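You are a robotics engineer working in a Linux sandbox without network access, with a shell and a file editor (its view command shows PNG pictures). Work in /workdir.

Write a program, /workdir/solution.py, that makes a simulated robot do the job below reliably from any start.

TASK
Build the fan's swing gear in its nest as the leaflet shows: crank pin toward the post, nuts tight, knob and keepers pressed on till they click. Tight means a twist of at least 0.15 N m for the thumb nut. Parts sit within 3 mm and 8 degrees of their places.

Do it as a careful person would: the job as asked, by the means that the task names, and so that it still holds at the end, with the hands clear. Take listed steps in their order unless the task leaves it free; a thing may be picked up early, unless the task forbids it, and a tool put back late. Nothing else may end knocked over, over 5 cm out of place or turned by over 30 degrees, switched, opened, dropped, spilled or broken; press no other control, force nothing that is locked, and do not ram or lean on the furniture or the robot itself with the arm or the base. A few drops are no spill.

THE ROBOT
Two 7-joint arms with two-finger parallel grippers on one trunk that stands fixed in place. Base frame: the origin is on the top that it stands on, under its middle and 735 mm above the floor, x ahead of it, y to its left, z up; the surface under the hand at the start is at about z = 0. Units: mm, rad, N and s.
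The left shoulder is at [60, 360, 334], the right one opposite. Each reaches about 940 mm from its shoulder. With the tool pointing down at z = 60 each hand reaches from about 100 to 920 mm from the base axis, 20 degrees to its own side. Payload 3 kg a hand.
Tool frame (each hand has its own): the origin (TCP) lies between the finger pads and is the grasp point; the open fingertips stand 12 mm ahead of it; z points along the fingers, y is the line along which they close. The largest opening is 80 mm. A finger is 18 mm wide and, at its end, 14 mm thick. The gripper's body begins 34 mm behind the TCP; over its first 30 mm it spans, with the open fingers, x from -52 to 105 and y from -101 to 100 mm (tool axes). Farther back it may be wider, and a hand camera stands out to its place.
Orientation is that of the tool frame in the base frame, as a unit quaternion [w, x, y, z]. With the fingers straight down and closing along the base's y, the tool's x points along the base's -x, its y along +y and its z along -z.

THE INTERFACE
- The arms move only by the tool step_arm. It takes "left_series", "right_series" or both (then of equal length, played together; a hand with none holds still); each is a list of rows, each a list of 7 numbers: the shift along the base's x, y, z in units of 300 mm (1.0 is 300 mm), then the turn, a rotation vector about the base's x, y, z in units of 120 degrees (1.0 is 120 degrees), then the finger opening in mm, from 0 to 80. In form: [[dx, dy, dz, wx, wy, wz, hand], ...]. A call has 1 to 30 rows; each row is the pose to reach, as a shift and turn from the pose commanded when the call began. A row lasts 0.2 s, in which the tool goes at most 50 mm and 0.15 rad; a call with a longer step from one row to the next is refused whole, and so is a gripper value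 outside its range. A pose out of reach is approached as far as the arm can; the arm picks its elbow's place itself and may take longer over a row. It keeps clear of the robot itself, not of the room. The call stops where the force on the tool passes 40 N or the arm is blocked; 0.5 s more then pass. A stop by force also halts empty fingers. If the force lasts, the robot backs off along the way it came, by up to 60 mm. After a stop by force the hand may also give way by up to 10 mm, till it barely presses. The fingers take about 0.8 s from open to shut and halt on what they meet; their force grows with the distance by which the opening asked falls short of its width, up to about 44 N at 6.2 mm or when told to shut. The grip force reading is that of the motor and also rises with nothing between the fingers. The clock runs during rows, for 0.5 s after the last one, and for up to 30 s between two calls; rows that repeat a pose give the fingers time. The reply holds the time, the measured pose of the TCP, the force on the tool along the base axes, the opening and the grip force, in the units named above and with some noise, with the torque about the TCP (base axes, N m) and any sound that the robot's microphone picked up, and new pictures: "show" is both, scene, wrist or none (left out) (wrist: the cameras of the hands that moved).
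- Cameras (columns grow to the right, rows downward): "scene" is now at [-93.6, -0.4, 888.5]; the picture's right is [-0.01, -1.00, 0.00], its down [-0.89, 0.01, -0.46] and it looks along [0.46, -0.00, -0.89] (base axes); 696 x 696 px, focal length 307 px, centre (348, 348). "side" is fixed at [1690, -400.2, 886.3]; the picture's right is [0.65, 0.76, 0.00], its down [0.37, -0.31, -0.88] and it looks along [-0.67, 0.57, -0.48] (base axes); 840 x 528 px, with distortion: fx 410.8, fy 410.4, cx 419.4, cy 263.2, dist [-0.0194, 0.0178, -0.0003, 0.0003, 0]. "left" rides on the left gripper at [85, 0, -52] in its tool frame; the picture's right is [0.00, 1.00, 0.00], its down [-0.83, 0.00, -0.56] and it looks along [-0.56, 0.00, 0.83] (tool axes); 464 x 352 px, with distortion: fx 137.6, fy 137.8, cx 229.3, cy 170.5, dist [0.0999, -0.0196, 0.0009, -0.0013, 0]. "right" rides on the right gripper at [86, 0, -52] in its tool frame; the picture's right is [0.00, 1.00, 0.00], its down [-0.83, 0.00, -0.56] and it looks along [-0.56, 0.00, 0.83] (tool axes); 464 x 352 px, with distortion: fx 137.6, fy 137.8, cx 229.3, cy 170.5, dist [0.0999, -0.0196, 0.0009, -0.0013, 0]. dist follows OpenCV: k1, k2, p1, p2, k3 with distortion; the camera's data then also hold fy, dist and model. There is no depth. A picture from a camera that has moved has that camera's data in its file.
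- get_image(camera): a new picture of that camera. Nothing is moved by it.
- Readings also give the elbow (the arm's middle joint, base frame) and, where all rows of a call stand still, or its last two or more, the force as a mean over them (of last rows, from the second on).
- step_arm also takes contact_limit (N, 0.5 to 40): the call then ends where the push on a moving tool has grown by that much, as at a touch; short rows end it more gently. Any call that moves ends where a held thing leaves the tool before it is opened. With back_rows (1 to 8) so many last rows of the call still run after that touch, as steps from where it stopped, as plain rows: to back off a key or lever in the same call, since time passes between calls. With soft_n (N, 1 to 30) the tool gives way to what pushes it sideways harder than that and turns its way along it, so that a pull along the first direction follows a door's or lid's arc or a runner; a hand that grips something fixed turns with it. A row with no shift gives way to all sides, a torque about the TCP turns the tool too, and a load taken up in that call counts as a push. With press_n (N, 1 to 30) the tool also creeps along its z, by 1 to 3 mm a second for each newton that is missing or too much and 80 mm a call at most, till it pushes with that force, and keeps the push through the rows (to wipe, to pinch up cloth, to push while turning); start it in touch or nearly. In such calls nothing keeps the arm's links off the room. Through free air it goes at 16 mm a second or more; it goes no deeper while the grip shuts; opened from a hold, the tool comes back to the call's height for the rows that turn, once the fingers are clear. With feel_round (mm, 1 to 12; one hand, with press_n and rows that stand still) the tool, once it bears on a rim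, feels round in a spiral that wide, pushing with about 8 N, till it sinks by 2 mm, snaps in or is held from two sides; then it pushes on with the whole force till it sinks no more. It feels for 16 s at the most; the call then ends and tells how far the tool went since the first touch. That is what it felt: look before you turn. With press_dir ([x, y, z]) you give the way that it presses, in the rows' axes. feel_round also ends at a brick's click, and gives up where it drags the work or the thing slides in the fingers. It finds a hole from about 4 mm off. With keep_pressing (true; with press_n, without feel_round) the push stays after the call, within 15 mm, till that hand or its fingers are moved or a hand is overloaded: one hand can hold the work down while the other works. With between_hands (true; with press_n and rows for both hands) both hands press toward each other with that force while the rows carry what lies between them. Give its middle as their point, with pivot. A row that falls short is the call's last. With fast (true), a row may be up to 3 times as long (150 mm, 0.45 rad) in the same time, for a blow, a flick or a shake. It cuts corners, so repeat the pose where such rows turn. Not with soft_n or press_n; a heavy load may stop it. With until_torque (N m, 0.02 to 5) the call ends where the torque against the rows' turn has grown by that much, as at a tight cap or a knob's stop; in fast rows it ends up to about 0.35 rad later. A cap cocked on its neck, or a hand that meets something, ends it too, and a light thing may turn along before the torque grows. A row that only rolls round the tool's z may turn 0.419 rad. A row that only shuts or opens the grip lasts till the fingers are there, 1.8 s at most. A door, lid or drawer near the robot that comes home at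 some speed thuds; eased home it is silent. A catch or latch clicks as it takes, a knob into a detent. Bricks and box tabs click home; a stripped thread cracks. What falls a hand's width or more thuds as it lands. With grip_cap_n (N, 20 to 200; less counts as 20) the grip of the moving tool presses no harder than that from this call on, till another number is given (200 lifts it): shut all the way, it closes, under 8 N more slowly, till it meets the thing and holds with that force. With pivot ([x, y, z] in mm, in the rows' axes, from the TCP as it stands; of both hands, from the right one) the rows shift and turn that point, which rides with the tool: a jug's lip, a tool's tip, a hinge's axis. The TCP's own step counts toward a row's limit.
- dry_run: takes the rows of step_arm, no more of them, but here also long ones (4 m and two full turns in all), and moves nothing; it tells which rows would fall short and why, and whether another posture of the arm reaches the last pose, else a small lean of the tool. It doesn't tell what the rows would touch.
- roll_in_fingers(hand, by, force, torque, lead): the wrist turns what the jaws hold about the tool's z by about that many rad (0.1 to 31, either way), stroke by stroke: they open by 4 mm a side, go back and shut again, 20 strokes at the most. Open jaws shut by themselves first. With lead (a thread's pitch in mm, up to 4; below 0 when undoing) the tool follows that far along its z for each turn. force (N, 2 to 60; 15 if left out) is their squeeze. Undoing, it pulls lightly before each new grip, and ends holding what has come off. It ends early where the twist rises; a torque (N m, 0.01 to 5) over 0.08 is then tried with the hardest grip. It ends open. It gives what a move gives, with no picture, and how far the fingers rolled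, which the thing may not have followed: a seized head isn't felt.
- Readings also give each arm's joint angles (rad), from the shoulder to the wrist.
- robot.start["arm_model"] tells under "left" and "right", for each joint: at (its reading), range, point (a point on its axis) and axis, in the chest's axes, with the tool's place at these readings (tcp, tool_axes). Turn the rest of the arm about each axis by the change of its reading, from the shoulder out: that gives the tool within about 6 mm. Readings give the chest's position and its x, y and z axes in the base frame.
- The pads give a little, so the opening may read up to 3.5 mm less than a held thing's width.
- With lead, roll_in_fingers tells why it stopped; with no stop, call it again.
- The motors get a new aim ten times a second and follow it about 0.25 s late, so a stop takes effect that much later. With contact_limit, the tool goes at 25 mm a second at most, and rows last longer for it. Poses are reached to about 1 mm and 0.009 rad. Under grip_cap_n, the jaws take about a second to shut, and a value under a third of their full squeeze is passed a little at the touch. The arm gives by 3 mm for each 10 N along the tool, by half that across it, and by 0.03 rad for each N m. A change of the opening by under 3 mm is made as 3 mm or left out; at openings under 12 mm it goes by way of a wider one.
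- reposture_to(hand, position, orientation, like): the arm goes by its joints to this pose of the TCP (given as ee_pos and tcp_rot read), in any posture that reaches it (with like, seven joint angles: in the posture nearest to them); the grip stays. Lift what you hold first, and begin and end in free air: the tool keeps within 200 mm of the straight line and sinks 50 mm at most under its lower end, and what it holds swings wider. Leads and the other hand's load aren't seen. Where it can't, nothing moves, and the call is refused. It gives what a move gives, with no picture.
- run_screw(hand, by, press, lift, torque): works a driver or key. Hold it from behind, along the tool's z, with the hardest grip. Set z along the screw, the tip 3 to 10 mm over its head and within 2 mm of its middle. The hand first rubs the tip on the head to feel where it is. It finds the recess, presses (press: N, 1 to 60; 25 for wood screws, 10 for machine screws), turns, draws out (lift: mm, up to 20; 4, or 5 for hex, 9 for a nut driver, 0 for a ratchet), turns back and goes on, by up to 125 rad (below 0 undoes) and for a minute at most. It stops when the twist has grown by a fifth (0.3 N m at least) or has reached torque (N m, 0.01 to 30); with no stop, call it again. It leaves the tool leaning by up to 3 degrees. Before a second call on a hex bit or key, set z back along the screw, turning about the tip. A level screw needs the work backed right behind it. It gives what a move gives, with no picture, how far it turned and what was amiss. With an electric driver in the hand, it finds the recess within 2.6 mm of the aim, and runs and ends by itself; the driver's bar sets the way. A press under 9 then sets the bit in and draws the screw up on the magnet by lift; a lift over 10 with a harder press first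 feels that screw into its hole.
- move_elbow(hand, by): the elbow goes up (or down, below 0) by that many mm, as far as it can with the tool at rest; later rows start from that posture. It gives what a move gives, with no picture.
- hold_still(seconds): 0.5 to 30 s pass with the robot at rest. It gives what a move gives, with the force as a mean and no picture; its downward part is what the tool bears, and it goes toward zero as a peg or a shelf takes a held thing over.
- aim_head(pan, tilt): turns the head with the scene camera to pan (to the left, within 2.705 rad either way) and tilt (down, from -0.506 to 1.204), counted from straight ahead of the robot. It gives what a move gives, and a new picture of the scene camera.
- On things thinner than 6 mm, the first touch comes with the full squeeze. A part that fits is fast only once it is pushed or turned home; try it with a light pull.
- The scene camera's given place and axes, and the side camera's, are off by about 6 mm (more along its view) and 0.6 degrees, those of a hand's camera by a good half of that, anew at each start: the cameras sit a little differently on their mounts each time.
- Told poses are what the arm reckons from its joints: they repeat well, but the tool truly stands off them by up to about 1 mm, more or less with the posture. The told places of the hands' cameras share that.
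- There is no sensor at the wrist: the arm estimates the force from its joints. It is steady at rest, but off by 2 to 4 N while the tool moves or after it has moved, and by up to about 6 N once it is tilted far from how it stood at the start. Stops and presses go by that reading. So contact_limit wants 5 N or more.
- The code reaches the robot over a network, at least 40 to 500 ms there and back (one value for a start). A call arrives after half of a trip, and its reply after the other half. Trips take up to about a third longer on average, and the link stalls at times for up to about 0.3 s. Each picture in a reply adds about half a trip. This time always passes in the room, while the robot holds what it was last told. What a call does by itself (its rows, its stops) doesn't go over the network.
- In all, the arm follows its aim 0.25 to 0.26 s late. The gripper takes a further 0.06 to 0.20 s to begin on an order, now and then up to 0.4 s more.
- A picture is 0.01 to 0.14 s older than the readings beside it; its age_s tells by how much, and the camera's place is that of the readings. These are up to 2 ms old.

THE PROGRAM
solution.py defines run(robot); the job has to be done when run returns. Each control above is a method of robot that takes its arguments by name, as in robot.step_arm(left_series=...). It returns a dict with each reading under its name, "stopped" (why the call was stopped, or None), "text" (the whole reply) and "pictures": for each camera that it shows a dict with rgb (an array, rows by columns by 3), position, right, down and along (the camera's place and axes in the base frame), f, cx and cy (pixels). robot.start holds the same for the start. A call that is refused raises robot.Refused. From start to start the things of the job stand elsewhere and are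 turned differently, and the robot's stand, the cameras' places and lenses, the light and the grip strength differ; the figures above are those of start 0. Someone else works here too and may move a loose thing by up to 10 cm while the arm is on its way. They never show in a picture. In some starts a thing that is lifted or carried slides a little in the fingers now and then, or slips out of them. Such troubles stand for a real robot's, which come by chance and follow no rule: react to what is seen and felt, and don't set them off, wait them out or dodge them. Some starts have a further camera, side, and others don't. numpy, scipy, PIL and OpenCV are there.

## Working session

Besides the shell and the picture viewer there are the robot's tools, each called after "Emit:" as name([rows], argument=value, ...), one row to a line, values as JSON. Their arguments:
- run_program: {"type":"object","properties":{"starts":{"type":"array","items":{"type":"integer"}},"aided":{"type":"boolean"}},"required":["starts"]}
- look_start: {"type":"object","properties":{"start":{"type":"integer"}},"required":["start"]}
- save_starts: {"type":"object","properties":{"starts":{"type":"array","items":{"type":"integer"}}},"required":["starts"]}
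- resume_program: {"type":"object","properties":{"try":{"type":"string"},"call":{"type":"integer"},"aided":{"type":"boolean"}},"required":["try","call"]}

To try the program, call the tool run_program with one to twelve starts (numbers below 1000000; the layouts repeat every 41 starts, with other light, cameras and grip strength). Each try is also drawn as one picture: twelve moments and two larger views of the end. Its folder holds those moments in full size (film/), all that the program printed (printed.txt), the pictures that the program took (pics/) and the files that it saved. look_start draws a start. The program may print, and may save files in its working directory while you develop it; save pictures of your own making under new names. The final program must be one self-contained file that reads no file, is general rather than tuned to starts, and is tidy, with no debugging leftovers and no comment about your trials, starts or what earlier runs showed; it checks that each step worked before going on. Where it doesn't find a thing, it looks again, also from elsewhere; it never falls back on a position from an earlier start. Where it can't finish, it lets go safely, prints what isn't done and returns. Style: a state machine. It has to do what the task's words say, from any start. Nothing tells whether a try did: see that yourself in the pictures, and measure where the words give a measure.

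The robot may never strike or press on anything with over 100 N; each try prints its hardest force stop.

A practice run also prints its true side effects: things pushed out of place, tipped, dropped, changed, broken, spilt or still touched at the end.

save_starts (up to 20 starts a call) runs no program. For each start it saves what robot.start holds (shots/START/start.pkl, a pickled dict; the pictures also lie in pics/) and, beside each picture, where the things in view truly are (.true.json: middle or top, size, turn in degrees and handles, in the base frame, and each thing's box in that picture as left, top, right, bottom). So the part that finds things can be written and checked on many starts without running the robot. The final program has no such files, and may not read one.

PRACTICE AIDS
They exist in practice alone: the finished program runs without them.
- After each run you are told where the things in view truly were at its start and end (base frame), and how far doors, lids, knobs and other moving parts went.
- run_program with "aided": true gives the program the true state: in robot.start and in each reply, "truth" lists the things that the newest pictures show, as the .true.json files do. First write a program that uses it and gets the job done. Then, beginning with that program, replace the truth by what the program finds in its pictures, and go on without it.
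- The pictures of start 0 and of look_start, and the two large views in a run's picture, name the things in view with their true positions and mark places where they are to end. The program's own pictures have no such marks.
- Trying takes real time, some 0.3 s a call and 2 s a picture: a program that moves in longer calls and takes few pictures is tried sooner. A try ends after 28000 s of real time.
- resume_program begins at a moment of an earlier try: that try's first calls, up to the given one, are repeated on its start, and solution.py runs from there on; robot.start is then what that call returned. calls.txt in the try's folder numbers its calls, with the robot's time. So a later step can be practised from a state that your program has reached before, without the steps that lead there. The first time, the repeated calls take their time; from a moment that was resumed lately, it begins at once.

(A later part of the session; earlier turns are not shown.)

View /tmp/m.png

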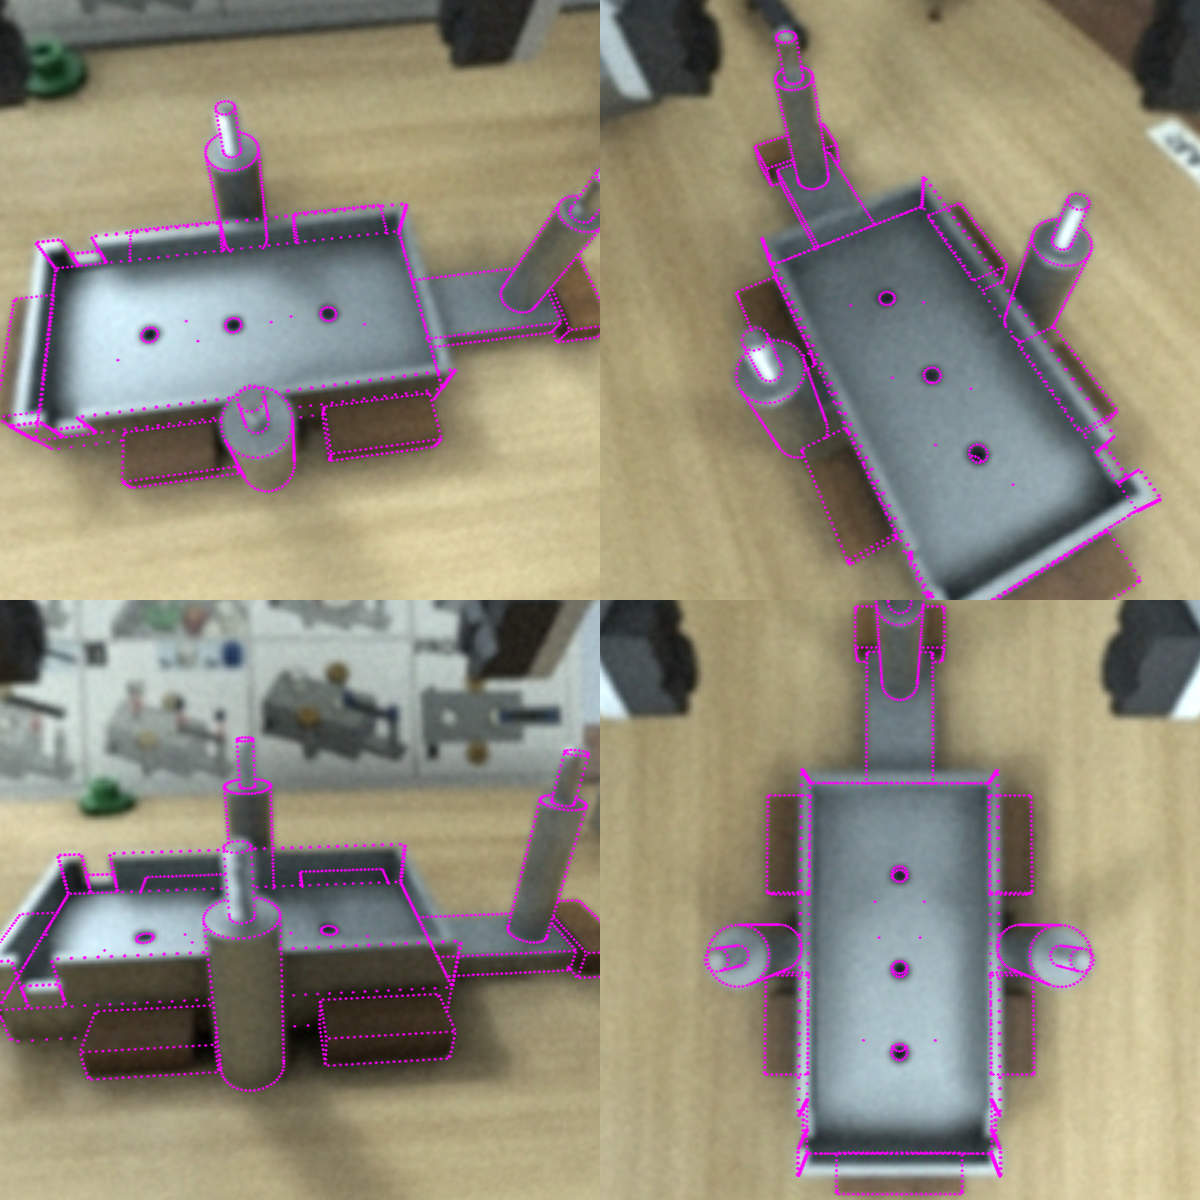

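```bash
cd /workdir; ls; ls src dev runs; wc -l src/* dev/*; cat src/10_base.py src/20_kin.py
```

```text
dev
dump.py
pics
runs
shots
solution.py
src
start0
dev:
base0.py
cell0.py
col0.py
geo.py
kin0.py
shapefit.py
simple.py
view.py

runs:
002_start0
003_start0
004_start0
005_start1
006_start1
007_start1

src:
10_base.py
20_kin.py
30_shapes.py
40_arm.py
50_vision.py
   96 src/10_base.py
  114 src/20_kin.py
  126 src/30_shapes.py
  205 src/40_arm.py
  122 src/50_vision.py
   39 dev/base0.py
   18 dev/cell0.py
   13 dev/col0.py
   25 dev/geo.py
   38 dev/kin0.py
   48 dev/shapefit.py
   32 dev/simple.py
   12 dev/view.py
  888 total
from functools import cached_property

import cv2
import numpy as np
from scipy import ndimage
from scipy.sparse import csgraph
from scipy.spatial.transform import Rotation

HANDS = ('left', 'right')
OTHER = {'left': 'right', 'right': 'left'}
UP = np.array([0.0, 0.0, 1.0])
DOWN = np.diag([-1.0, 1.0, -1.0])


class Trouble(Exception):
    """A step did not work; the state machine decides what to do about it."""


# ---------------------------------------------------------------- geometry

def vec(*values):
    return np.array(values, float)


def unit(v):
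    return v / np.maximum(np.linalg.norm(v, axis=-1, keepdims=True), 1e-9)


def wrap(angle):
    return (angle + np.pi) % (2 * np.pi) - np.pi


def turn_about(angle, i, j):
    matrix = np.zeros(np.shape(angle) + (3, 3)) + np.eye(3)
    matrix[..., i, i] = matrix[..., j, j] = np.cos(angle)
    matrix[..., j, i] = np.sin(angle)
    matrix[..., i, j] = -np.sin(angle)
    return matrix


def rot_y(angle):
    return turn_about(angle, 2, 0)


def rot_z(angle):
    return turn_about(angle, 0, 1)


def rot_vec(v):
    return Rotation.from_rotvec(v).as_matrix()


def rot_log(matrix):
    return Rotation.from_matrix(matrix).as_rotvec()


class Pose:
    """A rigid placement: pose @ pose composes, pose(points) maps points."""

    def __init__(self, p=(0, 0, 0), R=np.eye(3)):
        self.p, self.R = np.array(p, float), np.array(R, float)

    def __matmul__(self, other):
        return Pose(self(other.p), self.R @ other.R)

    def __call__(self, points):
        return np.asarray(points, float) @ self.R.T + self.p

    def inv(self):
        return Pose(-self.p @ self.R, self.R.T)

    def shifted(self, by):
        return Pose(self.p + by, self.R)

    def raised(self, by):
        return self.shifted(UP * by)

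    def turned(self, R, about):
        return Pose(about + R @ (self.p - about), R @ self.R)

    @property
    def axis(self):
        return self.R[:, 2]

    @property
    def yaw(self):
        return float(np.arctan2(self.R[1, 0], self.R[0, 0]))


def tool_pose(p, yaw, lean=0.0):
    """Fingers down at p. At yaw 0 the camera looks ahead; a positive lean lifts the camera."""
    return Pose(p, rot_z(yaw) @ rot_y(lean) @ DOWN)


def tool_yaw(tool):
    return float(np.arctan2(-tool.R[0, 1], tool.R[1, 1]))


# ---------------------------------------------------------------- the arms' kinematics
# Joint angles are those of the readings. The left arm is the right one's mirror image.

MIRROR = {'right': vec(1, 1, 1), 'left': vec(1, -1, 1)}
SHOULDER = vec(60, -360, 334)
JOINT_LOW = vec(-2.862, -1.728, -2.862, 0.105, -2.862, -0.576, -3.648)
JOINT_HIGH = vec(2.862, 1.728, 2.862, 3.037, 2.862, 3.124, 2.077)
UPPER_ARM, FOREARM, ELBOW_OFFSET, WRIST_OFFSET, HAND_LENGTH = 316.0, 384.0, 82.5, 88.0, 207.0

# Capsules round the links: frame, one end, other end, radius, number of spheres that stand for it.
TRUNK_LINKS = [('base', (-70, 0, -274), (-10, 0, -274), 62, 2), ('base', (0, 0, -334), (0, 0, -50), 60, 7),
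               ('shoulder', (0, -62, 0), (0, 62, 0), 58, 4), ('upper', (0, 0, 96), (0, 0, 246), 60, 4)]
ELBOW_LINKS = [('elbow', (0, -58, 0), (0, 58, 0), 55, 3), ('forearm', (0, 0, -310), (0, 0, -210), 57, 3)]
WRIST_LINKS = [('forearm', (0, 80, -200), (0, 80, -20), 32, 6), ('forearm', (0, -10, 0), (0, 70, 0), 48, 3),
               ('tool', (0, 0, -252), (0, 0, -140), 44, 4)]
HAND_LINKS = [('tool', (0, -72, -64), (0, 72, -64), 32, 6), ('tool', (92, 0, -60), (92, 0, -60), 22, 1),
              ('tool', (-40, 0, -85), (-40, 0, -55), 18, 2), ('tool', (0, -45, -5), (0, 45, -5), 14, 5)]
LINKS = TRUNK_LINKS + ELBOW_LINKS + WRIST_LINKS + HAND_LINKS
RADII = np.concatenate([[link[3]] * link[4] for link in LINKS]).astype(float)
ELBOW_FROM, WRIST_FROM, HAND_FROM = np.cumsum(
    [sum(link[4] for link in group) for group in (TRUNK_LINKS, ELBOW_LINKS, WRIST_LINKS)])


def link_frames(q):
    """Origin and axes of each link of the right arm, for one or many postures."""
    q = np.asarray(q, float)
    shoulder = rot_z(q[..., 0]) @ rot_y(q[..., 1])
    upper = shoulder @ rot_z(q[..., 2])
    elbow = upper @ rot_y(q[..., 3])
    forearm = elbow @ rot_z(q[..., 4])
    wrist = forearm @ rot_y(q[..., 5])
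    at_elbow = SHOULDER + upper @ vec(ELBOW_OFFSET, 0, UPPER_ARM)
    at_wrist = at_elbow + elbow @ vec(-ELBOW_OFFSET, 0, FOREARM)
    at_shoulder = SHOULDER + 0 * at_elbow
    return {'base': (at_shoulder, np.eye(3) + 0 * upper), 'shoulder': (at_shoulder, shoulder),
            'upper': (at_shoulder, upper), 'elbow': (at_elbow, elbow), 'forearm': (at_wrist, forearm),
            'tool': (at_wrist + wrist @ vec(-WRIST_OFFSET, 0, HAND_LENGTH), wrist @ rot_z(q[..., 6]))}


def forward(hand, q):
    """Position and axes of the tool."""
    p, R = link_frames(q)['tool']
    return p * MIRROR[hand], R * np.outer(MIRROR[hand], MIRROR[hand])


def arm_spheres(hand, q):
    frames = link_frames(q)
    centres = [frames[frame][0][..., None, :] + np.linspace(a, b, n) @ np.swapaxes(frames[frame][1], -1, -2)
               for frame, a, b, _, n in LINKS]
    return np.concatenate(centres, -2) * MIRROR[hand]


def postures(hand, tool, step=0.04):
    """All postures that reach a tool pose, in closed form, sampled along the last joint."""
    p, R = tool.p * MIRROR[hand], tool.R * np.outer(MIRROR[hand], MIRROR[hand])
    q7 = np.arange(JOINT_LOW[6], JOINT_HIGH[6], step)
    wrist = R @ rot_z(-q7)
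    line = p - HAND_LENGTH * R[:, 2] + WRIST_OFFSET * wrist[:, :, 0] - SHOULDER
    span, line = np.linalg.norm(line, axis=1), unit(line)
    upper, fore = np.hypot(ELBOW_OFFSET, UPPER_ARM), np.hypot(ELBOW_OFFSET, FOREARM)
    upper_bend, fore_bend = np.arctan2(ELBOW_OFFSET, UPPER_ARM), np.arctan2(ELBOW_OFFSET, FOREARM)
    across, along = (line * wrist[:, :, 0]).sum(1), line @ R[:, 2]
    found = []
    with np.errstate(invalid='ignore'):
        q4 = np.pi + upper_bend + fore_bend - np.arccos((upper ** 2 + fore ** 2 - span ** 2) / (2 * upper * fore))
        off_line = np.arccos((fore ** 2 + span ** 2 - upper ** 2) / (2 * fore * span)) + fore_bend
        for wrist_side in (1, -1):
            q6 = -np.arctan2(across, along) - wrist_side * np.arccos(np.cos(off_line) / np.hypot(across, along))
            forearm = wrist @ rot_y(-q6)
            z = forearm[:, :, 2]
            x = -unit(line - z * (line * z).sum(1)[:, None])
            y = np.cross(z, x)
            q5 = np.arctan2((forearm[:, :, 0] * y).sum(1), (forearm[:, :, 0] * x).sum(1))
            arm = np.stack([x, y, z], -1) @ rot_y(-q4)
            for side in (1, -1):
                q1 = np.arctan2(side * arm[:, 1, 2], side * arm[:, 0, 2])
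                q3 = np.arctan2(side * arm[:, 2, 1], -side * arm[:, 2, 0])
                found.append(np.stack([q1, side * np.arccos(arm[:, 2, 2]), q3, q4, q5, wrap(q6), q7], 1))
        found = np.vstack(found)
        return found[((found > JOINT_LOW) & (found < JOINT_HIGH)).all(1)]


def jacobian(hand, q):
    """Tool twist per joint, with 300 mm counted as one radian."""
    p, R = forward(hand, q + np.vstack([np.zeros(7), 1e-4 * np.eye(7)]))
    return np.hstack([(p[1:] - p[0]) / 300, rot_log(R[1:] @ R[0].T)]).T / 1e-4


def follow(hand, q, goal):
    """The postures along a straight tool move made with the least joint motion, or None."""
    path = [np.array(q, float)]
    for _ in range(80):
        p, R = forward(hand, path[-1])
        twist = np.r_[(goal.p - p) / 300, rot_log(goal.R @ R.T)]
        size = np.linalg.norm(twist)
        if size < 2e-3:
        J = jacobian(hand, path[-1])
        step = J.T @ np.linalg.solve(J @ J.T + 1e-5 * np.eye(6), twist * min(1, 0.08 / size))
        if np.abs(step).max() > 0.6:
            break
        path.append(path[-1] + step)
    return None


def joint_margin(q):
    return np.minimum(q - JOINT_LOW, JOINT_HIGH - q).min(-1)


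def sphere_gap(a, radii_a, b, radii_b):
    distance = np.linalg.norm(a[..., :, None, :] - b[..., None, :, :], axis=-1)
    return (distance - radii_a[:, None] - radii_b).min((-1, -2))
```

```bash
cd /workdir; cat src/30_shapes.py src/40_arm.py
```

```text
# ---------------------------------------------------------------- shapes

class Cylinder:
    """A cylinder along z (or x) with an optional bore."""

    def __init__(self, radius, z0, z1, at=(0, 0), bore=0.0, lying=False):
        self.radius, self.z0, self.z1, self.bore = radius, z0, z1, bore
        self.frame = Pose((0, *at), rot_y(np.pi / 2)) if lying else Pose((*at, 0))

    def distance(self, points):
        p = (points - self.frame.p) @ self.frame.R
        r = np.hypot(p[..., 0], p[..., 1])
        out = np.maximum(r - self.radius, self.bore - r) if self.bore else r - self.radius
        along = np.maximum(self.z0 - p[..., 2], p[..., 2] - self.z1)
        return np.hypot(np.maximum(out, 0), np.maximum(along, 0)) + np.minimum(np.maximum(out, along), 0)

    def creases(self):
        rims = [circle(r, z) for r in (self.radius, self.bore) if r for z in (self.z0, self.z1)]
        return [(self.frame(p), t @ self.frame.R.T) for p, t in rims]

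    def outline(self, eye):
        x, y, _ = self.frame.inv()(eye)
        sides = np.arctan2(y, x) + vec(1, -1) * np.arccos(min(1, self.radius / np.hypot(x, y)))
        feet = self.radius * np.stack([np.cos(sides), np.sin(sides)], 1)
        return [segment(self.frame((*foot, self.z0)), self.frame((*foot, self.z1))) for foot in feet]


class Box:
    def __init__(self, x, y, z):
        self.low, self.high = np.array([x, y, z], float).T

    def distance(self, points):
        out = np.maximum(self.low - points, points - self.high)
        return np.linalg.norm(np.maximum(out, 0), axis=-1) + np.minimum(out.max(-1), 0)

    def creases(self):
        corners = [np.where(pick, self.high, self.low) for pick in np.ndindex(2, 2, 2)]
        return [segment(corners[i], corners[i + bit]) for bit in (1, 2, 4) for i in range(8) if not i & bit]

    def outline(self, eye):
        return []

    def grid(self, spacing):
        axes = [np.linspace(a, b, int((b - a) / spacing) + 2) for a, b in zip(self.low, self.high)]
        return np.stack(np.meshgrid(*axes), -1).reshape(-1, 3)


def circle(radius, z):
    a = np.linspace(0, 2 * np.pi, int(np.clip(6 * radius, 16, 64)), endpoint=False)
    return (np.stack([radius * np.cos(a), radius * np.sin(a), z + 0 * a], 1),
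            np.stack([-np.sin(a), np.cos(a), 0 * a], 1))


def segment(a, b):
    a, b = vec(*a), vec(*b)
    count = int(min(np.linalg.norm(b - a) / 1.5, 32))
    along = (np.arange(count)[:, None] + 0.5) / max(count, 1)
    return a + along * (b - a), 0 * along + unit(b - a)


def joined(curves):
    return np.vstack([p for p, _ in curves]), np.vstack([t for _, t in curves])


class Shape:
    """A union of solids, with the edges that a camera can see of it."""

    def __init__(self, *solids):
        self.solids = solids

    def distance(self, points):
        return np.min([solid.distance(points) for solid in self.solids], 0)

    def all_creases(self):
        return joined([curve for solid in self.solids for curve in solid.creases()])

    def is_crease(self, points, tangents):
        """False where the solids join flush, or the point lies inside."""
        u = unit(np.cross(tangents, (0.3, 0.5, 0.8)))
        a = np.linspace(0, 2 * np.pi, 16, endpoint=False)[:, None, None]
        share = (self.distance(points + 0.3 * (np.cos(a) * u + np.sin(a) * np.cross(tangents, u))) < 0).mean(0)
        return (np.abs(share - 0.5) > 0.15) & (share < 0.9) & (share > 0.1)

    @cached_property
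    def creases(self):
        points, tangents = self.all_creases()
        keep = self.is_crease(points, tangents)
        return points[keep], tangents[keep]

    def edges(self, eye):
        return joined([self.creases] + [curve for solid in self.solids for curve in solid.outline(eye)])


class Body:
    """A shape at a pose."""

    def __init__(self, shape, pose):
        self.shape, self.pose = shape, pose

    def distance(self, points):
        return self.shape.distance(self.pose.inv()(points))

    def hides(self, points, eye):
        """Which points lie behind this body as seen from eye."""
        points, eye = self.pose.inv()(points), self.pose.inv()(eye)
        toward, length = unit(eye - points), np.linalg.norm(eye - points, axis=1)
        travelled, hidden = np.full(len(points), 1.2), np.zeros(len(points), bool)
        live = np.arange(len(points))
        while len(live):
            gap = self.shape.distance(points[live] + travelled[live, None] * toward[live])
            hidden[live] = gap < -0.15
            travelled[live] += np.maximum(gap, 1.5)
            live = live[~hidden[live] & (travelled[live] < length[live] - 25)]
        return hidden


def hand_solids(opening):
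    """The gripper in its tool frame: body, camera, the lump opposite it, and the fingers."""
    solids = [Box((-30, 30), (-101, 101), (-100, -34)), Box((70, 105), (-20, 20), (-75, -50)),
              Box((-52, -30), (-20, 20), (-90, -44))]
    for side in (1, -1):
        for x, y, z in ((9, (0, 14), (-6, 12)), (10, (3, 22), (-20, -6)), (11, (6, 27), (-34, -20))):
            solids.append(Box((-x, x), sorted(side * (opening / 2 + v) for v in y), z))
    return solids


# ---------------------------------------------------------------- moving the arms

REST = vec(0.1, -0.35, 0, 2.05, 0, 1.45, 0)
WITHDRAWN = {'left': vec(-0.55, -0.5, 0, 1.75, 0, 1.8, 0), 'right': vec(-0.1, -0.55, 0, 1.4, 0, 1.9, 0)}
MAST = np.vstack([np.linspace((0, 0, 0), (-110, 0, 900), 19), (10, 0, 40)])
MAST_RADII = np.r_[np.full(19, 48.0), 80.0]
FOOT_RADIUS, FOOT_HEIGHT = 100.0, 150.0
OWN_GAP, OTHER_GAP, ROOM_GAP = 28.0, 25.0, 30.0
SAFE_HEIGHT = 92.0


class Arm:
    """One arm: straight moves, changes of posture, and what room it has for them."""

    def __init__(self, cell, hand):
        self.cell, self.robot, self.hand = cell, cell.robot, hand
        self.aim = self.tool
        self.opening = 80.0
        self.load = np.zeros((0, 3))

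    def reading(self, name):
        return self.cell.reply[f'{self.hand}_{name}']

    @property
    def tool(self):
        w, x, y, z = self.reading('tcp_rot')
        return Pose(self.reading('ee_pos'), Rotation.from_quat([x, y, z, w]).as_matrix())

    @property
    def q(self):
        return vec(*self.reading('joint angles'))

    @property
    def width(self):
        return self.reading('grip_width')

    @property
    def force(self):
        return vec(*self.reading('ft_force'))

    @property
    def other(self):
        return self.cell.arms[OTHER[self.hand]]

    # -- room

    def room(self, q, other_q=None):
        """What is left, in mm, beyond the gaps to be kept from the robot, the wall and the leaflet."""
        q = np.atleast_2d(q)
        spheres = arm_spheres(self.hand, q)
        far, far_radii = spheres[:, WRIST_FROM:], RADII[WRIST_FROM:]
        moving, radii = spheres[:, ELBOW_FROM - 8:], RADII[ELBOW_FROM - 8:]
        other = arm_spheres(OTHER[self.hand], self.other.q if other_q is None else other_q)
        from_foot = np.hypot(far[..., 0] - SHOULDER[0], np.abs(far[..., 1]) + SHOULDER[1]) - FOOT_RADIUS
        foot = np.hypot(np.maximum(from_foot, 0), np.maximum(far[..., 2] - FOOT_HEIGHT, 0)) - far_radii
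        gaps = [sphere_gap(spheres[:, :ELBOW_FROM], RADII[:ELBOW_FROM], far, far_radii) - OWN_GAP,
                sphere_gap(moving, radii, other, RADII) - OTHER_GAP,
                sphere_gap(moving, radii, MAST, MAST_RADII), foot.min(1),
                (self.cell.surroundings.distance(moving) - radii).min(1) - ROOM_GAP,
                (spheres[:, ELBOW_FROM:HAND_FROM, 2] - RADII[ELBOW_FROM:HAND_FROM]).min(1) - 60]
        return np.min(gaps, 0)

    def awkwardness(self, q, room):
        """Low for postures with the elbow up, far from joint ends, obstacles and a stretched arm."""
        q = np.atleast_2d(q)
        margins = np.minimum(q - JOINT_LOW, JOINT_HIGH - q)
        sideways = np.abs(link_frames(q)['upper'][1][:, 2, 1])
        return (3 * sideways + 0.25 * np.abs(q[:, 2]) + 0.25 * np.abs(q[:, 4]) + 0.05 * np.abs(q[:, 6] + 0.8)
                + 3 * np.maximum(1 - margins / 0.25, 0).sum(1) + 2 * np.maximum(1 - room / 25, 0)
                + 3 * np.maximum(1.1 - q[:, 3], 0))

    def best_posture(self, tool, other_q=None, near=None):
        """The handiest posture at a tool pose and its awkwardness, or None."""
        q = postures(self.hand, tool, 0.06)
        q = q[(joint_margin(q) > 0.04) & (q[:, 3] > 0.65) & (np.abs(q[:, 2]) < 1.7)]
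        if not len(q):
            return None
        room = self.room(q, other_q)
        cost = self.awkwardness(q, room) + np.where(room > 0, 0, np.inf)
        if near is not None:
            cost += 0.3 * np.linalg.norm(q - near, axis=1)
        return (q[cost.argmin()], cost.min()) if np.isfinite(cost.min()) else None

    def can_follow(self, q, goal, other_q=None):
        """The posture after a straight move from q, or None where there is no room for it."""
        path = follow(self.hand, q, goal)
        if path is None or joint_margin(path).min() < 0.015 or self.room(path, other_q).min() < -4:
            return None
        return path[-1]

    # -- straight moves

    def rows(self, goal, step, hold, opening):
        shift, turn = goal.p - self.aim.p, rot_log(goal.R @ self.aim.R.T)
        count = int(np.clip(np.ceil(max(np.linalg.norm(shift) / step, np.linalg.norm(turn) / 0.12)), 1, 30 - hold))
        parts = np.minimum(np.arange(1, count + hold + 1) / count, 1)
        return [[*(shift * s / 300).tolist(), *(turn * s / np.radians(120)).tolist(), float(opening)] for s in parts]

    def move(self, goal, step=25.0, hold=0, opening=None, **options):
        """Moves straight to a pose. Returns whether the arm got there without a stop."""
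        if opening is not None:
            self.opening = float(np.clip(opening, 0, 80))
        rows = self.rows(goal, step, hold, self.opening)
        reply = self.cell.note(self.robot.step_arm(**{f'{self.hand}_series': rows}, **options))
        arrived = not reply['stopped'] and 'out of reach' not in reply['text']
        self.aim = goal if arrived and 'press_n' not in options else self.tool
        return arrived

    def reaches(self, *goals):
        rows = [self.rows(goal, 1e3, 0, self.opening)[-1] for goal in goals]
        return 'fall short' not in self.robot.dry_run(**{f'{self.hand}_series': rows})['text']

    def go(self, goal, step=25.0, **options):
        """A straight move through free air."""
        if not self.move(goal, step, **options):
            raise Trouble(f'the {self.hand} arm did not get through: {self.cell.reply["stopped"]}')

    def set_opening(self, opening, **options):
        self.move(self.aim, opening=opening, **options)

    # -- changes of posture

    def swing_is_free(self, a, b):
        """Whether the joints can run evenly from a to b with the hand and its load above the parts."""
        path = np.linspace(a, b, int(np.abs(b - a).max() / 0.06) + 3)
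        if self.room(path[1:-1]).min() < min(0, self.room([a, b]).min()) - 3:
            return False
        p, R = forward(self.hand, path)
        line = unit(p[-1] - p[0])
        if np.linalg.norm(np.cross(p - p[0], line), axis=1).max() > 180 or p[:, 2].min() < p[[0, -1], 2].min() - 35:
            return False
        points = np.vstack([self.load] + [box.grid(60) for box in hand_solids(self.opening)])
        points = p[:, None] + points @ np.swapaxes(R, 1, 2)
        low = points[..., 2].min(1)
        floor = np.minimum(SAFE_HEIGHT, np.linspace(low[0], low[-1], len(low)) - 4)
        below = points[points[..., 2] < SAFE_HEIGHT]
        return bool((low >= floor).all()) and (not len(below) or self.cell.gap_to_things(below) > 10)

    def stations(self, q):
        """Postures near q with the tool higher, or farther from the arm's foot."""
        p, R = forward(self.hand, q)
        outward = unit((p - SHOULDER * MIRROR[self.hand]) * (1, 1, 0))
        found = []
        for out, up in ((0, 70), (70, 40), (-70, 70), (130, 110), (-150, 150)):
            options = postures(self.hand, Pose(p + out * outward + up * UP, R), 0.06)
            options = options[joint_margin(options) > 0.04]
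            options = options[np.argsort(np.linalg.norm(options - q, axis=1))[:12]]
            if len(options):
                found += list(options[self.room(options) > 0][:1])
        return found

    def route(self, goal):
        """The shortest chain of free swings to a posture."""
        nodes = [self.q, goal]
        if self.swing_is_free(*nodes):
            return [goal]
        nodes += self.stations(self.q) + self.stations(goal) + [REST]
        for q1 in (0.0, 0.5, 0.9):
            nodes += [vec(q1, -0.1, 0, 2.45, q5, 0.8 - 0.35 * abs(q5), q7)
                      for q5, q7 in ((0, 0), (self.q[4], self.q[6]), (goal[4], goal[6]))]
        nodes = np.array(nodes)
        cost = np.abs(nodes[:, None] - nodes).max(-1) + 0.3
        free = set()
        while True:
            distance, before = csgraph.dijkstra(cost, indices=0, return_predecessors=True)
            if distance[1] > 1e3:
                raise Trouble(f'no way for the {self.hand} arm')
            chain = [1]
            while chain[0] != 0:
                chain.insert(0, before[chain[0]])
            for i, j in zip(chain, chain[1:]):
                if (i, j) not in free and not self.swing_is_free(nodes[i], nodes[j]):
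                    cost[i, j] = cost[j, i] = 1e4
                    break
                free.add((i, j))
            else:
                return list(nodes[chain[1:]])

    def swing(self, goal):
        """Goes by the joints to a posture."""
        if np.abs(goal - self.q).max() < 0.01:
            return
        for q in self.route(goal):
            p, R = forward(self.hand, q)
            x, y, z, w = Rotation.from_matrix(R).as_quat().tolist()
            try:
                reply = self.cell.note(self.robot.reposture_to(
                    hand=self.hand, position=p.tolist(), orientation=[w, x, y, z], like=q.tolist()))
            except self.robot.Refused as refusal:
                raise Trouble(f'the {self.hand} arm refused a posture: {refusal}') from None
            self.aim = self.tool if reply['stopped'] else Pose(p, R)
            if reply['stopped']:
                raise Trouble(f'the {self.hand} arm was stopped: {reply["stopped"]}')

    def travel(self, tool):
        """Brings the tool to a pose in free air, in a handy posture."""
        found = self.best_posture(tool, near=self.q)
        if found is None:
            raise Trouble(f'the {self.hand} arm has no posture for {tool.p.round()}')
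        self.swing(found[0])

    def withdraw(self):
        self.swing(WITHDRAWN[self.hand])
```

```bash
cd /workdir; cat src/50_vision.py dev/cell0.py dev/shapefit.py dev/view.py; cat dump.py
```

```text
# ---------------------------------------------------------------- pictures

def nudge(x):
    """A small change of pose from a shift in mm and a turn in rad."""
    return Pose(x[:3], rot_vec(x[3:6]))


class Picture:
    """A hand camera's picture, with the tool pose and the opening at which it was taken."""

    def __init__(self, data, tool, opening, mount):
        self.data, self.tool, self.opening, self.mount = data, tool, opening, mount
        self.rgb = np.asarray(data['rgb'], np.float32)
        self.told = Pose(data['position'], np.stack([data['right'], data['down'], data['along']], 1))

    @property
    def camera(self):
        return self.told @ nudge(self.mount)

    def pixels(self, seen):
        """Pixels of points in the camera's frame."""
        data = self.data
        depth = np.maximum(seen[..., 2], 1e-3)
        x, y = np.clip(seen[..., 0] / depth, -2, 2), np.clip(seen[..., 1] / depth, -2, 2)
        k1, k2, p1, p2, k3 = data.get('dist', np.zeros(5))
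        r2 = np.minimum(x * x + y * y, 4.5)
        radial = 1 + r2 * (k1 + r2 * (k2 + r2 * k3))
        u = x * radial + 2 * p1 * x * y + p2 * (r2 + 2 * x * x)
        v = y * radial + p1 * (r2 + 2 * y * y) + 2 * p2 * x * y
        return np.stack([data['cx'] + data['f'] * u, data['cy'] + data.get('fy', data['f']) * v], -1)

    def project(self, points):
        return self.pixels(self.camera.inv()(points))

    def sample(self, pixels, image=None):
        image = self.rgb if image is None else image
        flat = pixels.reshape(-1, pixels.shape[-2], 2).astype(np.float32)
        values = cv2.remap(image, flat, None, cv2.INTER_CUBIC, borderMode=cv2.BORDER_REPLICATE)
        return values.reshape(pixels.shape[:-1] + image.shape[2:])

    @cached_property
    def usable(self):
        """The pixels that show neither the gripper nor the picture's rim."""
        mask = np.zeros(self.rgb.shape[:2], np.uint8)
        for box in hand_solids(self.opening)[3:]:
            hull = cv2.convexHull(self.project(self.tool(box.grid(8))).round().astype(np.int32))
            cv2.fillConvexPoly(mask, hull, 1)
        mask[int(self.project(self.tool((20, 0, -34)))[1]) - 4:] = 1
        mask[[0, -1]] = mask[:, [0, -1]] = 1
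        return cv2.dilate(mask, np.ones((5, 5), np.uint8)) == 0

    def shows(self, pixels):
        rows, columns = self.usable.shape
        u, v = np.clip(pixels[..., 0], 0, columns - 1), np.clip(pixels[..., 1], 0, rows - 1)
        return self.usable[v.round().astype(int), u.round().astype(int)]

    def visible_edges(self, body, others=()):
        """Points and tangents, in the body's frame, of the edges that this picture shows of it."""
        eye = self.camera.p
        points, tangents = body.shape.edges(body.pose.inv()(eye))
        world = body.pose(points)
        keep = self.shows(self.project(world))
        for blocker in (body, *others):
            keep[keep] = ~blocker.hides(world[keep], eye)
        return points[keep], tangents[keep]

    def find_edges(self, pixels, normals, reach):
        """How far along its normal each pixel is from an edge, and how distinct that edge is."""
        steps = np.arange(-reach - 1.5, reach + 1.6, 0.5)
        line = pixels[:, None] + steps[:, None] * normals[:, None]
        sideways = normals[:, None, ::-1] * (1, -1)
        profile = np.mean([self.sample(line + s * sideways) for s in (-1, 0, 1)], 0)
        slope = profile[:, 2:] - profile[:, :-2]
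        colour = slope - slope.mean(-1, keepdims=True)
        strength = np.sqrt((slope ** 2).mean(-1) + 3 * (colour ** 2).mean(-1))
        left, middle, right = strength[:, :-2], strength[:, 1:-1], strength[:, 2:]
        steps = steps[2:-2]
        score = np.where((middle >= left) & (middle > right), middle, 0) * np.exp(-0.7 * (steps / reach) ** 2)
        rows, best = np.arange(len(pixels)), score.argmax(1)
        left, middle, right = left[rows, best], middle[rows, best], right[rows, best]
        offset = steps[best] + 0.25 * np.clip((left - right) / np.minimum(left + right - 2 * middle, -1e-6), -1, 1)
        return offset, np.where(score[rows, best] > 0, np.clip((middle - 4) / 10, 0, 1), 0)


def normals_of(pixels_of, points, tangents):
    along = unit(pixels_of(points + 0.2 * tangents) - pixels_of(points - 0.2 * tangents))
    return along[:, ::-1] * (1, -1)


def fit_edges(views, spread, reaches=(5, 3.5, 2.5, 1.5, 1.5)):
    """Fits parameters, starting from zero, so that model edges lie on the pictures' edges.

    A view is (picture, points, tangents, place): place(x) is the model's pose in the camera's frame.
    spread is how far each parameter is expected to be off. Returns the parameters and the share of the
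    model's edges that was found in the pictures.
    """
    spread = np.asarray(spread, float)
    free = np.flatnonzero(spread > 0)
    x, support = np.zeros(len(spread)), 0.0
    views = [view for view in views if len(view[1])]
    for reach in reaches if views else ():
        slopes, offsets, weights = [], [], []
        for picture, points, tangents, place in views:
            pose = place(x)
            pixels = picture.pixels(pose(points))
            normals = normals_of(lambda p: picture.pixels(pose(p)), points, tangents)
            offset, weight = picture.find_edges(pixels, normals, reach)
            moved = [picture.pixels(place(x + 1e-3 * spread * (np.arange(len(x)) == i))(points)) for i in free]
            slopes.append((((np.array(moved) - pixels) * normals).sum(-1) / 1e-3).T)
            offsets.append(offset)
            weights.append(weight)
        slopes, offsets, weights = np.vstack(slopes), np.concatenate(offsets), np.concatenate(weights)
        step = np.zeros(len(free))
        for scale in (1.0, 0.6, 0.35, 0.35):
            trust = weights / (1 + ((offsets - slopes @ step) / (scale * reach)) ** 2) ** 2
            step = np.linalg.solve(slopes.T @ (trust[:, None] * slopes) + np.eye(len(free)),
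                                   slopes.T @ (trust * offsets) - x[free] / spread[free])
        x[free] += step * spread[free]
        support = float(np.mean(weights * (np.abs(offsets - slopes @ step) < 0.9)))
    return x, support
import pickle,time
rad=np.radians
np.set_printoptions(precision=2,suppress=True,linewidth=200)
class Cell:
    def __init__(s,robot,bx,by):
        s.robot=robot; s.reply=robot.start; s.log=[]
        s.surroundings=Body([Box((-600,600),(-900,-680),(0,2000)),Box((0,1,),(0,1),(-999,-998))],Pose((bx,by,0)))
        leaf=Box((0,200),(-212,212),(0,305)); s.leaf=Body([leaf],Pose((bx+173,by,0),rot_y(rad(29))))
        class U:
            def distance(_,p,a=s.surroundings): return np.minimum(a.distance(p),s.leaf.distance(p))
        s.surroundings=U()
        s.arms={h:Arm(s,h) for h in HANDS}
    def note(s,r): s.reply=r; return r
    def gap_to_things(s,p): return 100
    def shot(s,cam,tag):
        r=s.robot.get_image(camera=cam)
        s.log.append({'tag':tag,'cam':cam,'pic':r['pictures'][cam],'read':{k:v for k,v in s.reply.items() if k not in('pictures','truth')},'truth':r.get('truth')}); return r
    def save(s): pickle.dump(s.log,open('log.pkl','wb'))
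import glob,pickle,sys,time
for f in sorted(glob.glob('/workdir/src/[1-5]*.py')): exec(compile(open(f).read(),f,'exec'))
sys.path.insert(0,'/workdir/dev')
import view as V
np.set_printoptions(precision=2,suppress=True,linewidth=200)
def q2R(q): return Rotation.from_quat([q[1],q[2],q[3],q[0]]).as_matrix()
def pic(l,mount):
    h=l['cam']; r=l['read']; return Picture(l['pic'],Pose(r[h+'_ee_pos'],q2R(r[h+'_tcp_rot'])),r[h+'_grip_width'],mount)
def alledges(sh,eye): return joined([sh.all_creases()]+[c for s in sh.solids for c in s.outline(eye)])
def shapefit(pics,make,par,pose,posesd=(1,1,0,0,0,.01),cal=False,reaches=(5,4,3,3,2,2,1.5,1.5,1.5),vs=0.25,others=()):
    names=list(par); v0=np.array([par[k][0] for k in names],float); n=len(v0)
    sd=np.r_[[par[k][1] for k in names],posesd,np.array([4,4,4,.007,.007,.007])*cal,np.full(3*len(pics),vs)]
    x=np.zeros(len(sd)); m0=pics[0].mount.copy()
    def sh(x): return make(**dict(zip(names,v0+x[:n])))
    def cam(x,i): return pics[i].told.shifted(x[n+12+3*i:n+15+3*i])@nudge(m0+x[n+6:n+12])
    def bp(x): return pose@nudge(x[n:n+6])
    for reach in reaches:
        Js,Os,Ws=[],[],[]
        for i,p in enumerate(pics):
            p.mount=m0+x[n+6:n+12]; S=sh(x); B=Body(S,bp(x)); eye=cam(x,i).p; el=B.pose.inv()(eye)
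            P,T=alledges(S,el); nc=len(S.all_creases()[0]); keep=np.r_[S.is_crease(P[:nc],T[:nc]),np.ones(len(P)-nc,bool)]
            W=B.pose(P); keep&=p.shows(p.project(W))
            for o in (B,*others): keep[keep]=~o.hides(W[keep],eye)
            if not keep.any(): continue
            C=cam(x,i).inv()@bp(x); px=p.pixels(C(P[keep])); N=normals_of(lambda q:p.pixels(C(q)),P[keep],T[keep]); o,w=p.find_edges(px,N,reach)
            J=np.zeros((len(px),len(x)))
            for j in list(range(n+12))+list(range(n+12+3*i,n+15+3*i)):
                if sd[j]==0: continue
                for e in (1e-4,-1e-4):
                    y=x.copy(); y[j]+=e*sd[j]; P2=alledges(sh(y),el)[0] if j<n else P
                    if len(P2)==len(P): J[:,j]=((p.pixels((cam(y,i).inv()@bp(y))(P2[keep]))-px)*N).sum(1)/e; break
            Js.append(J);Os.append(o);Ws.append(w)
        J,o,w=np.vstack(Js),np.concatenate(Os),np.concatenate(Ws); st=np.zeros(len(x)); s=np.where(sd>0,sd,1)
        for sc in(1,.6,.35,.35):
            t=w/(1+((o-J@st)/(sc*reach))**2)**2; H=J.T@(t[:,None]*J)+np.eye(len(x)); st=np.linalg.solve(H,J.T@(t*o)-x/s)
        x+=st*sd
    e=np.sqrt(np.diag(np.linalg.inv(H)))*sd
    print({k:f'{a:.2f}~{b:.2f}' for k,a,b in zip(names,v0+x[:n],e)})
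    print('pose',bp(x).p,np.degrees(rot_log(bp(x).R)),'mount',(m0+x[n+6:n+12])[:3],np.degrees((m0+x[n+6:n+12])[3:]),'support %.2f'%np.mean(w*(abs(o-J@st)<.9)),'view sd',x[n+12:].reshape(-1,3).std(0))
    for p in pics: p.mount=m0+x[n+6:n+12]
    return Body(sh(x),bp(x))
def overlay(p,B,half,n=450,centre=None,gain=1.1):
    c=p.camera; d={**p.data,'position':c.p,'right':c.R[:,0],'down':c.R[:,1],'along':c.R[:,2]}
    Bs=B if isinstance(B,list) else [B]
    im,f=V.vcam(d,Bs[0].pose(Bs[0].shape.creases[0].mean(0)) if centre is None else centre,half,n,gain)
    for b in Bs:
        for u in f(b.pose(p.visible_edges(b,[o for o in Bs if o is not b])[0])): cv2.circle(im,tuple(np.clip((u*16),-1e6,1e6).astype(int).tolist()),12,(255,0,255),-1,cv2.LINE_AA,4)
    return im[:n,:n]
import pickle,cv2,numpy as np,sys
sys.path.insert(0,'/workdir/dev')
from geo import *
def vcam(pic,target,half,n=400,gain=1.3):
    "re-projects a picture to a pinhole looking at the target, up = world up"
    e=pic['position']; a=np.asarray(target,float)-e; D=np.linalg.norm(a); a/=D
    r=np.cross(a,[0,0,1]); r=r/np.linalg.norm(r) if np.linalg.norm(r)>.2 else -pic['right']; r=r-a*(r@a); r/=np.linalg.norm(r); d=np.cross(a,r)
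    im=rect(pic,target,r,d,2*half,2*half,n/2/half+1e-9)
    return np.clip(im[:,:,::-1]*gain,0,255).astype(np.uint8).copy(),(lambda P:(lambda v:np.stack([v@r,v@d],-1)/(v@a)[...,None]*D*n/2/half+n/2)(np.asarray(P,float)-e))
def grid(ims,cols):
    ims=list(ims)+[0*ims[0]]*(-len(ims)%cols)
    return np.vstack([np.hstack(ims[i:i+cols]) for i in range(0,len(ims),cols)])
import json,glob,pickle,sys
for s in map(int,sys.argv[1:]):
    d=pickle.load(open(f'shots/{s}/start.pkl','rb'))
    T={}
    for f in sorted(glob.glob(f'shots/{s}/pics/*.true.json')):
        for t in json.load(open(f))['things']:
            T[(t['name'],tuple(t['centre']))]=t
    print('START',s,list(d['pictures']),d['left_ee_pos'],d['right_ee_pos'],d.get('head pan, tilt'),d['chest position'],d['pictures']['scene']['position'],d['pictures']['scene']['f'],d['pictures']['left']['f'],d['pictures']['left']['dist'],d['pictures']['left']['rgb'].shape)
    for k in sorted(T):
        t=T[k];print('   ',t['name'],t['centre'],t['size'],t['yaw'],t['tilt'],t['foot_top_z'],{a:b for a,b in t.items() if a not in('name','centre','size','yaw','tilt','foot_top_z','box')})
```

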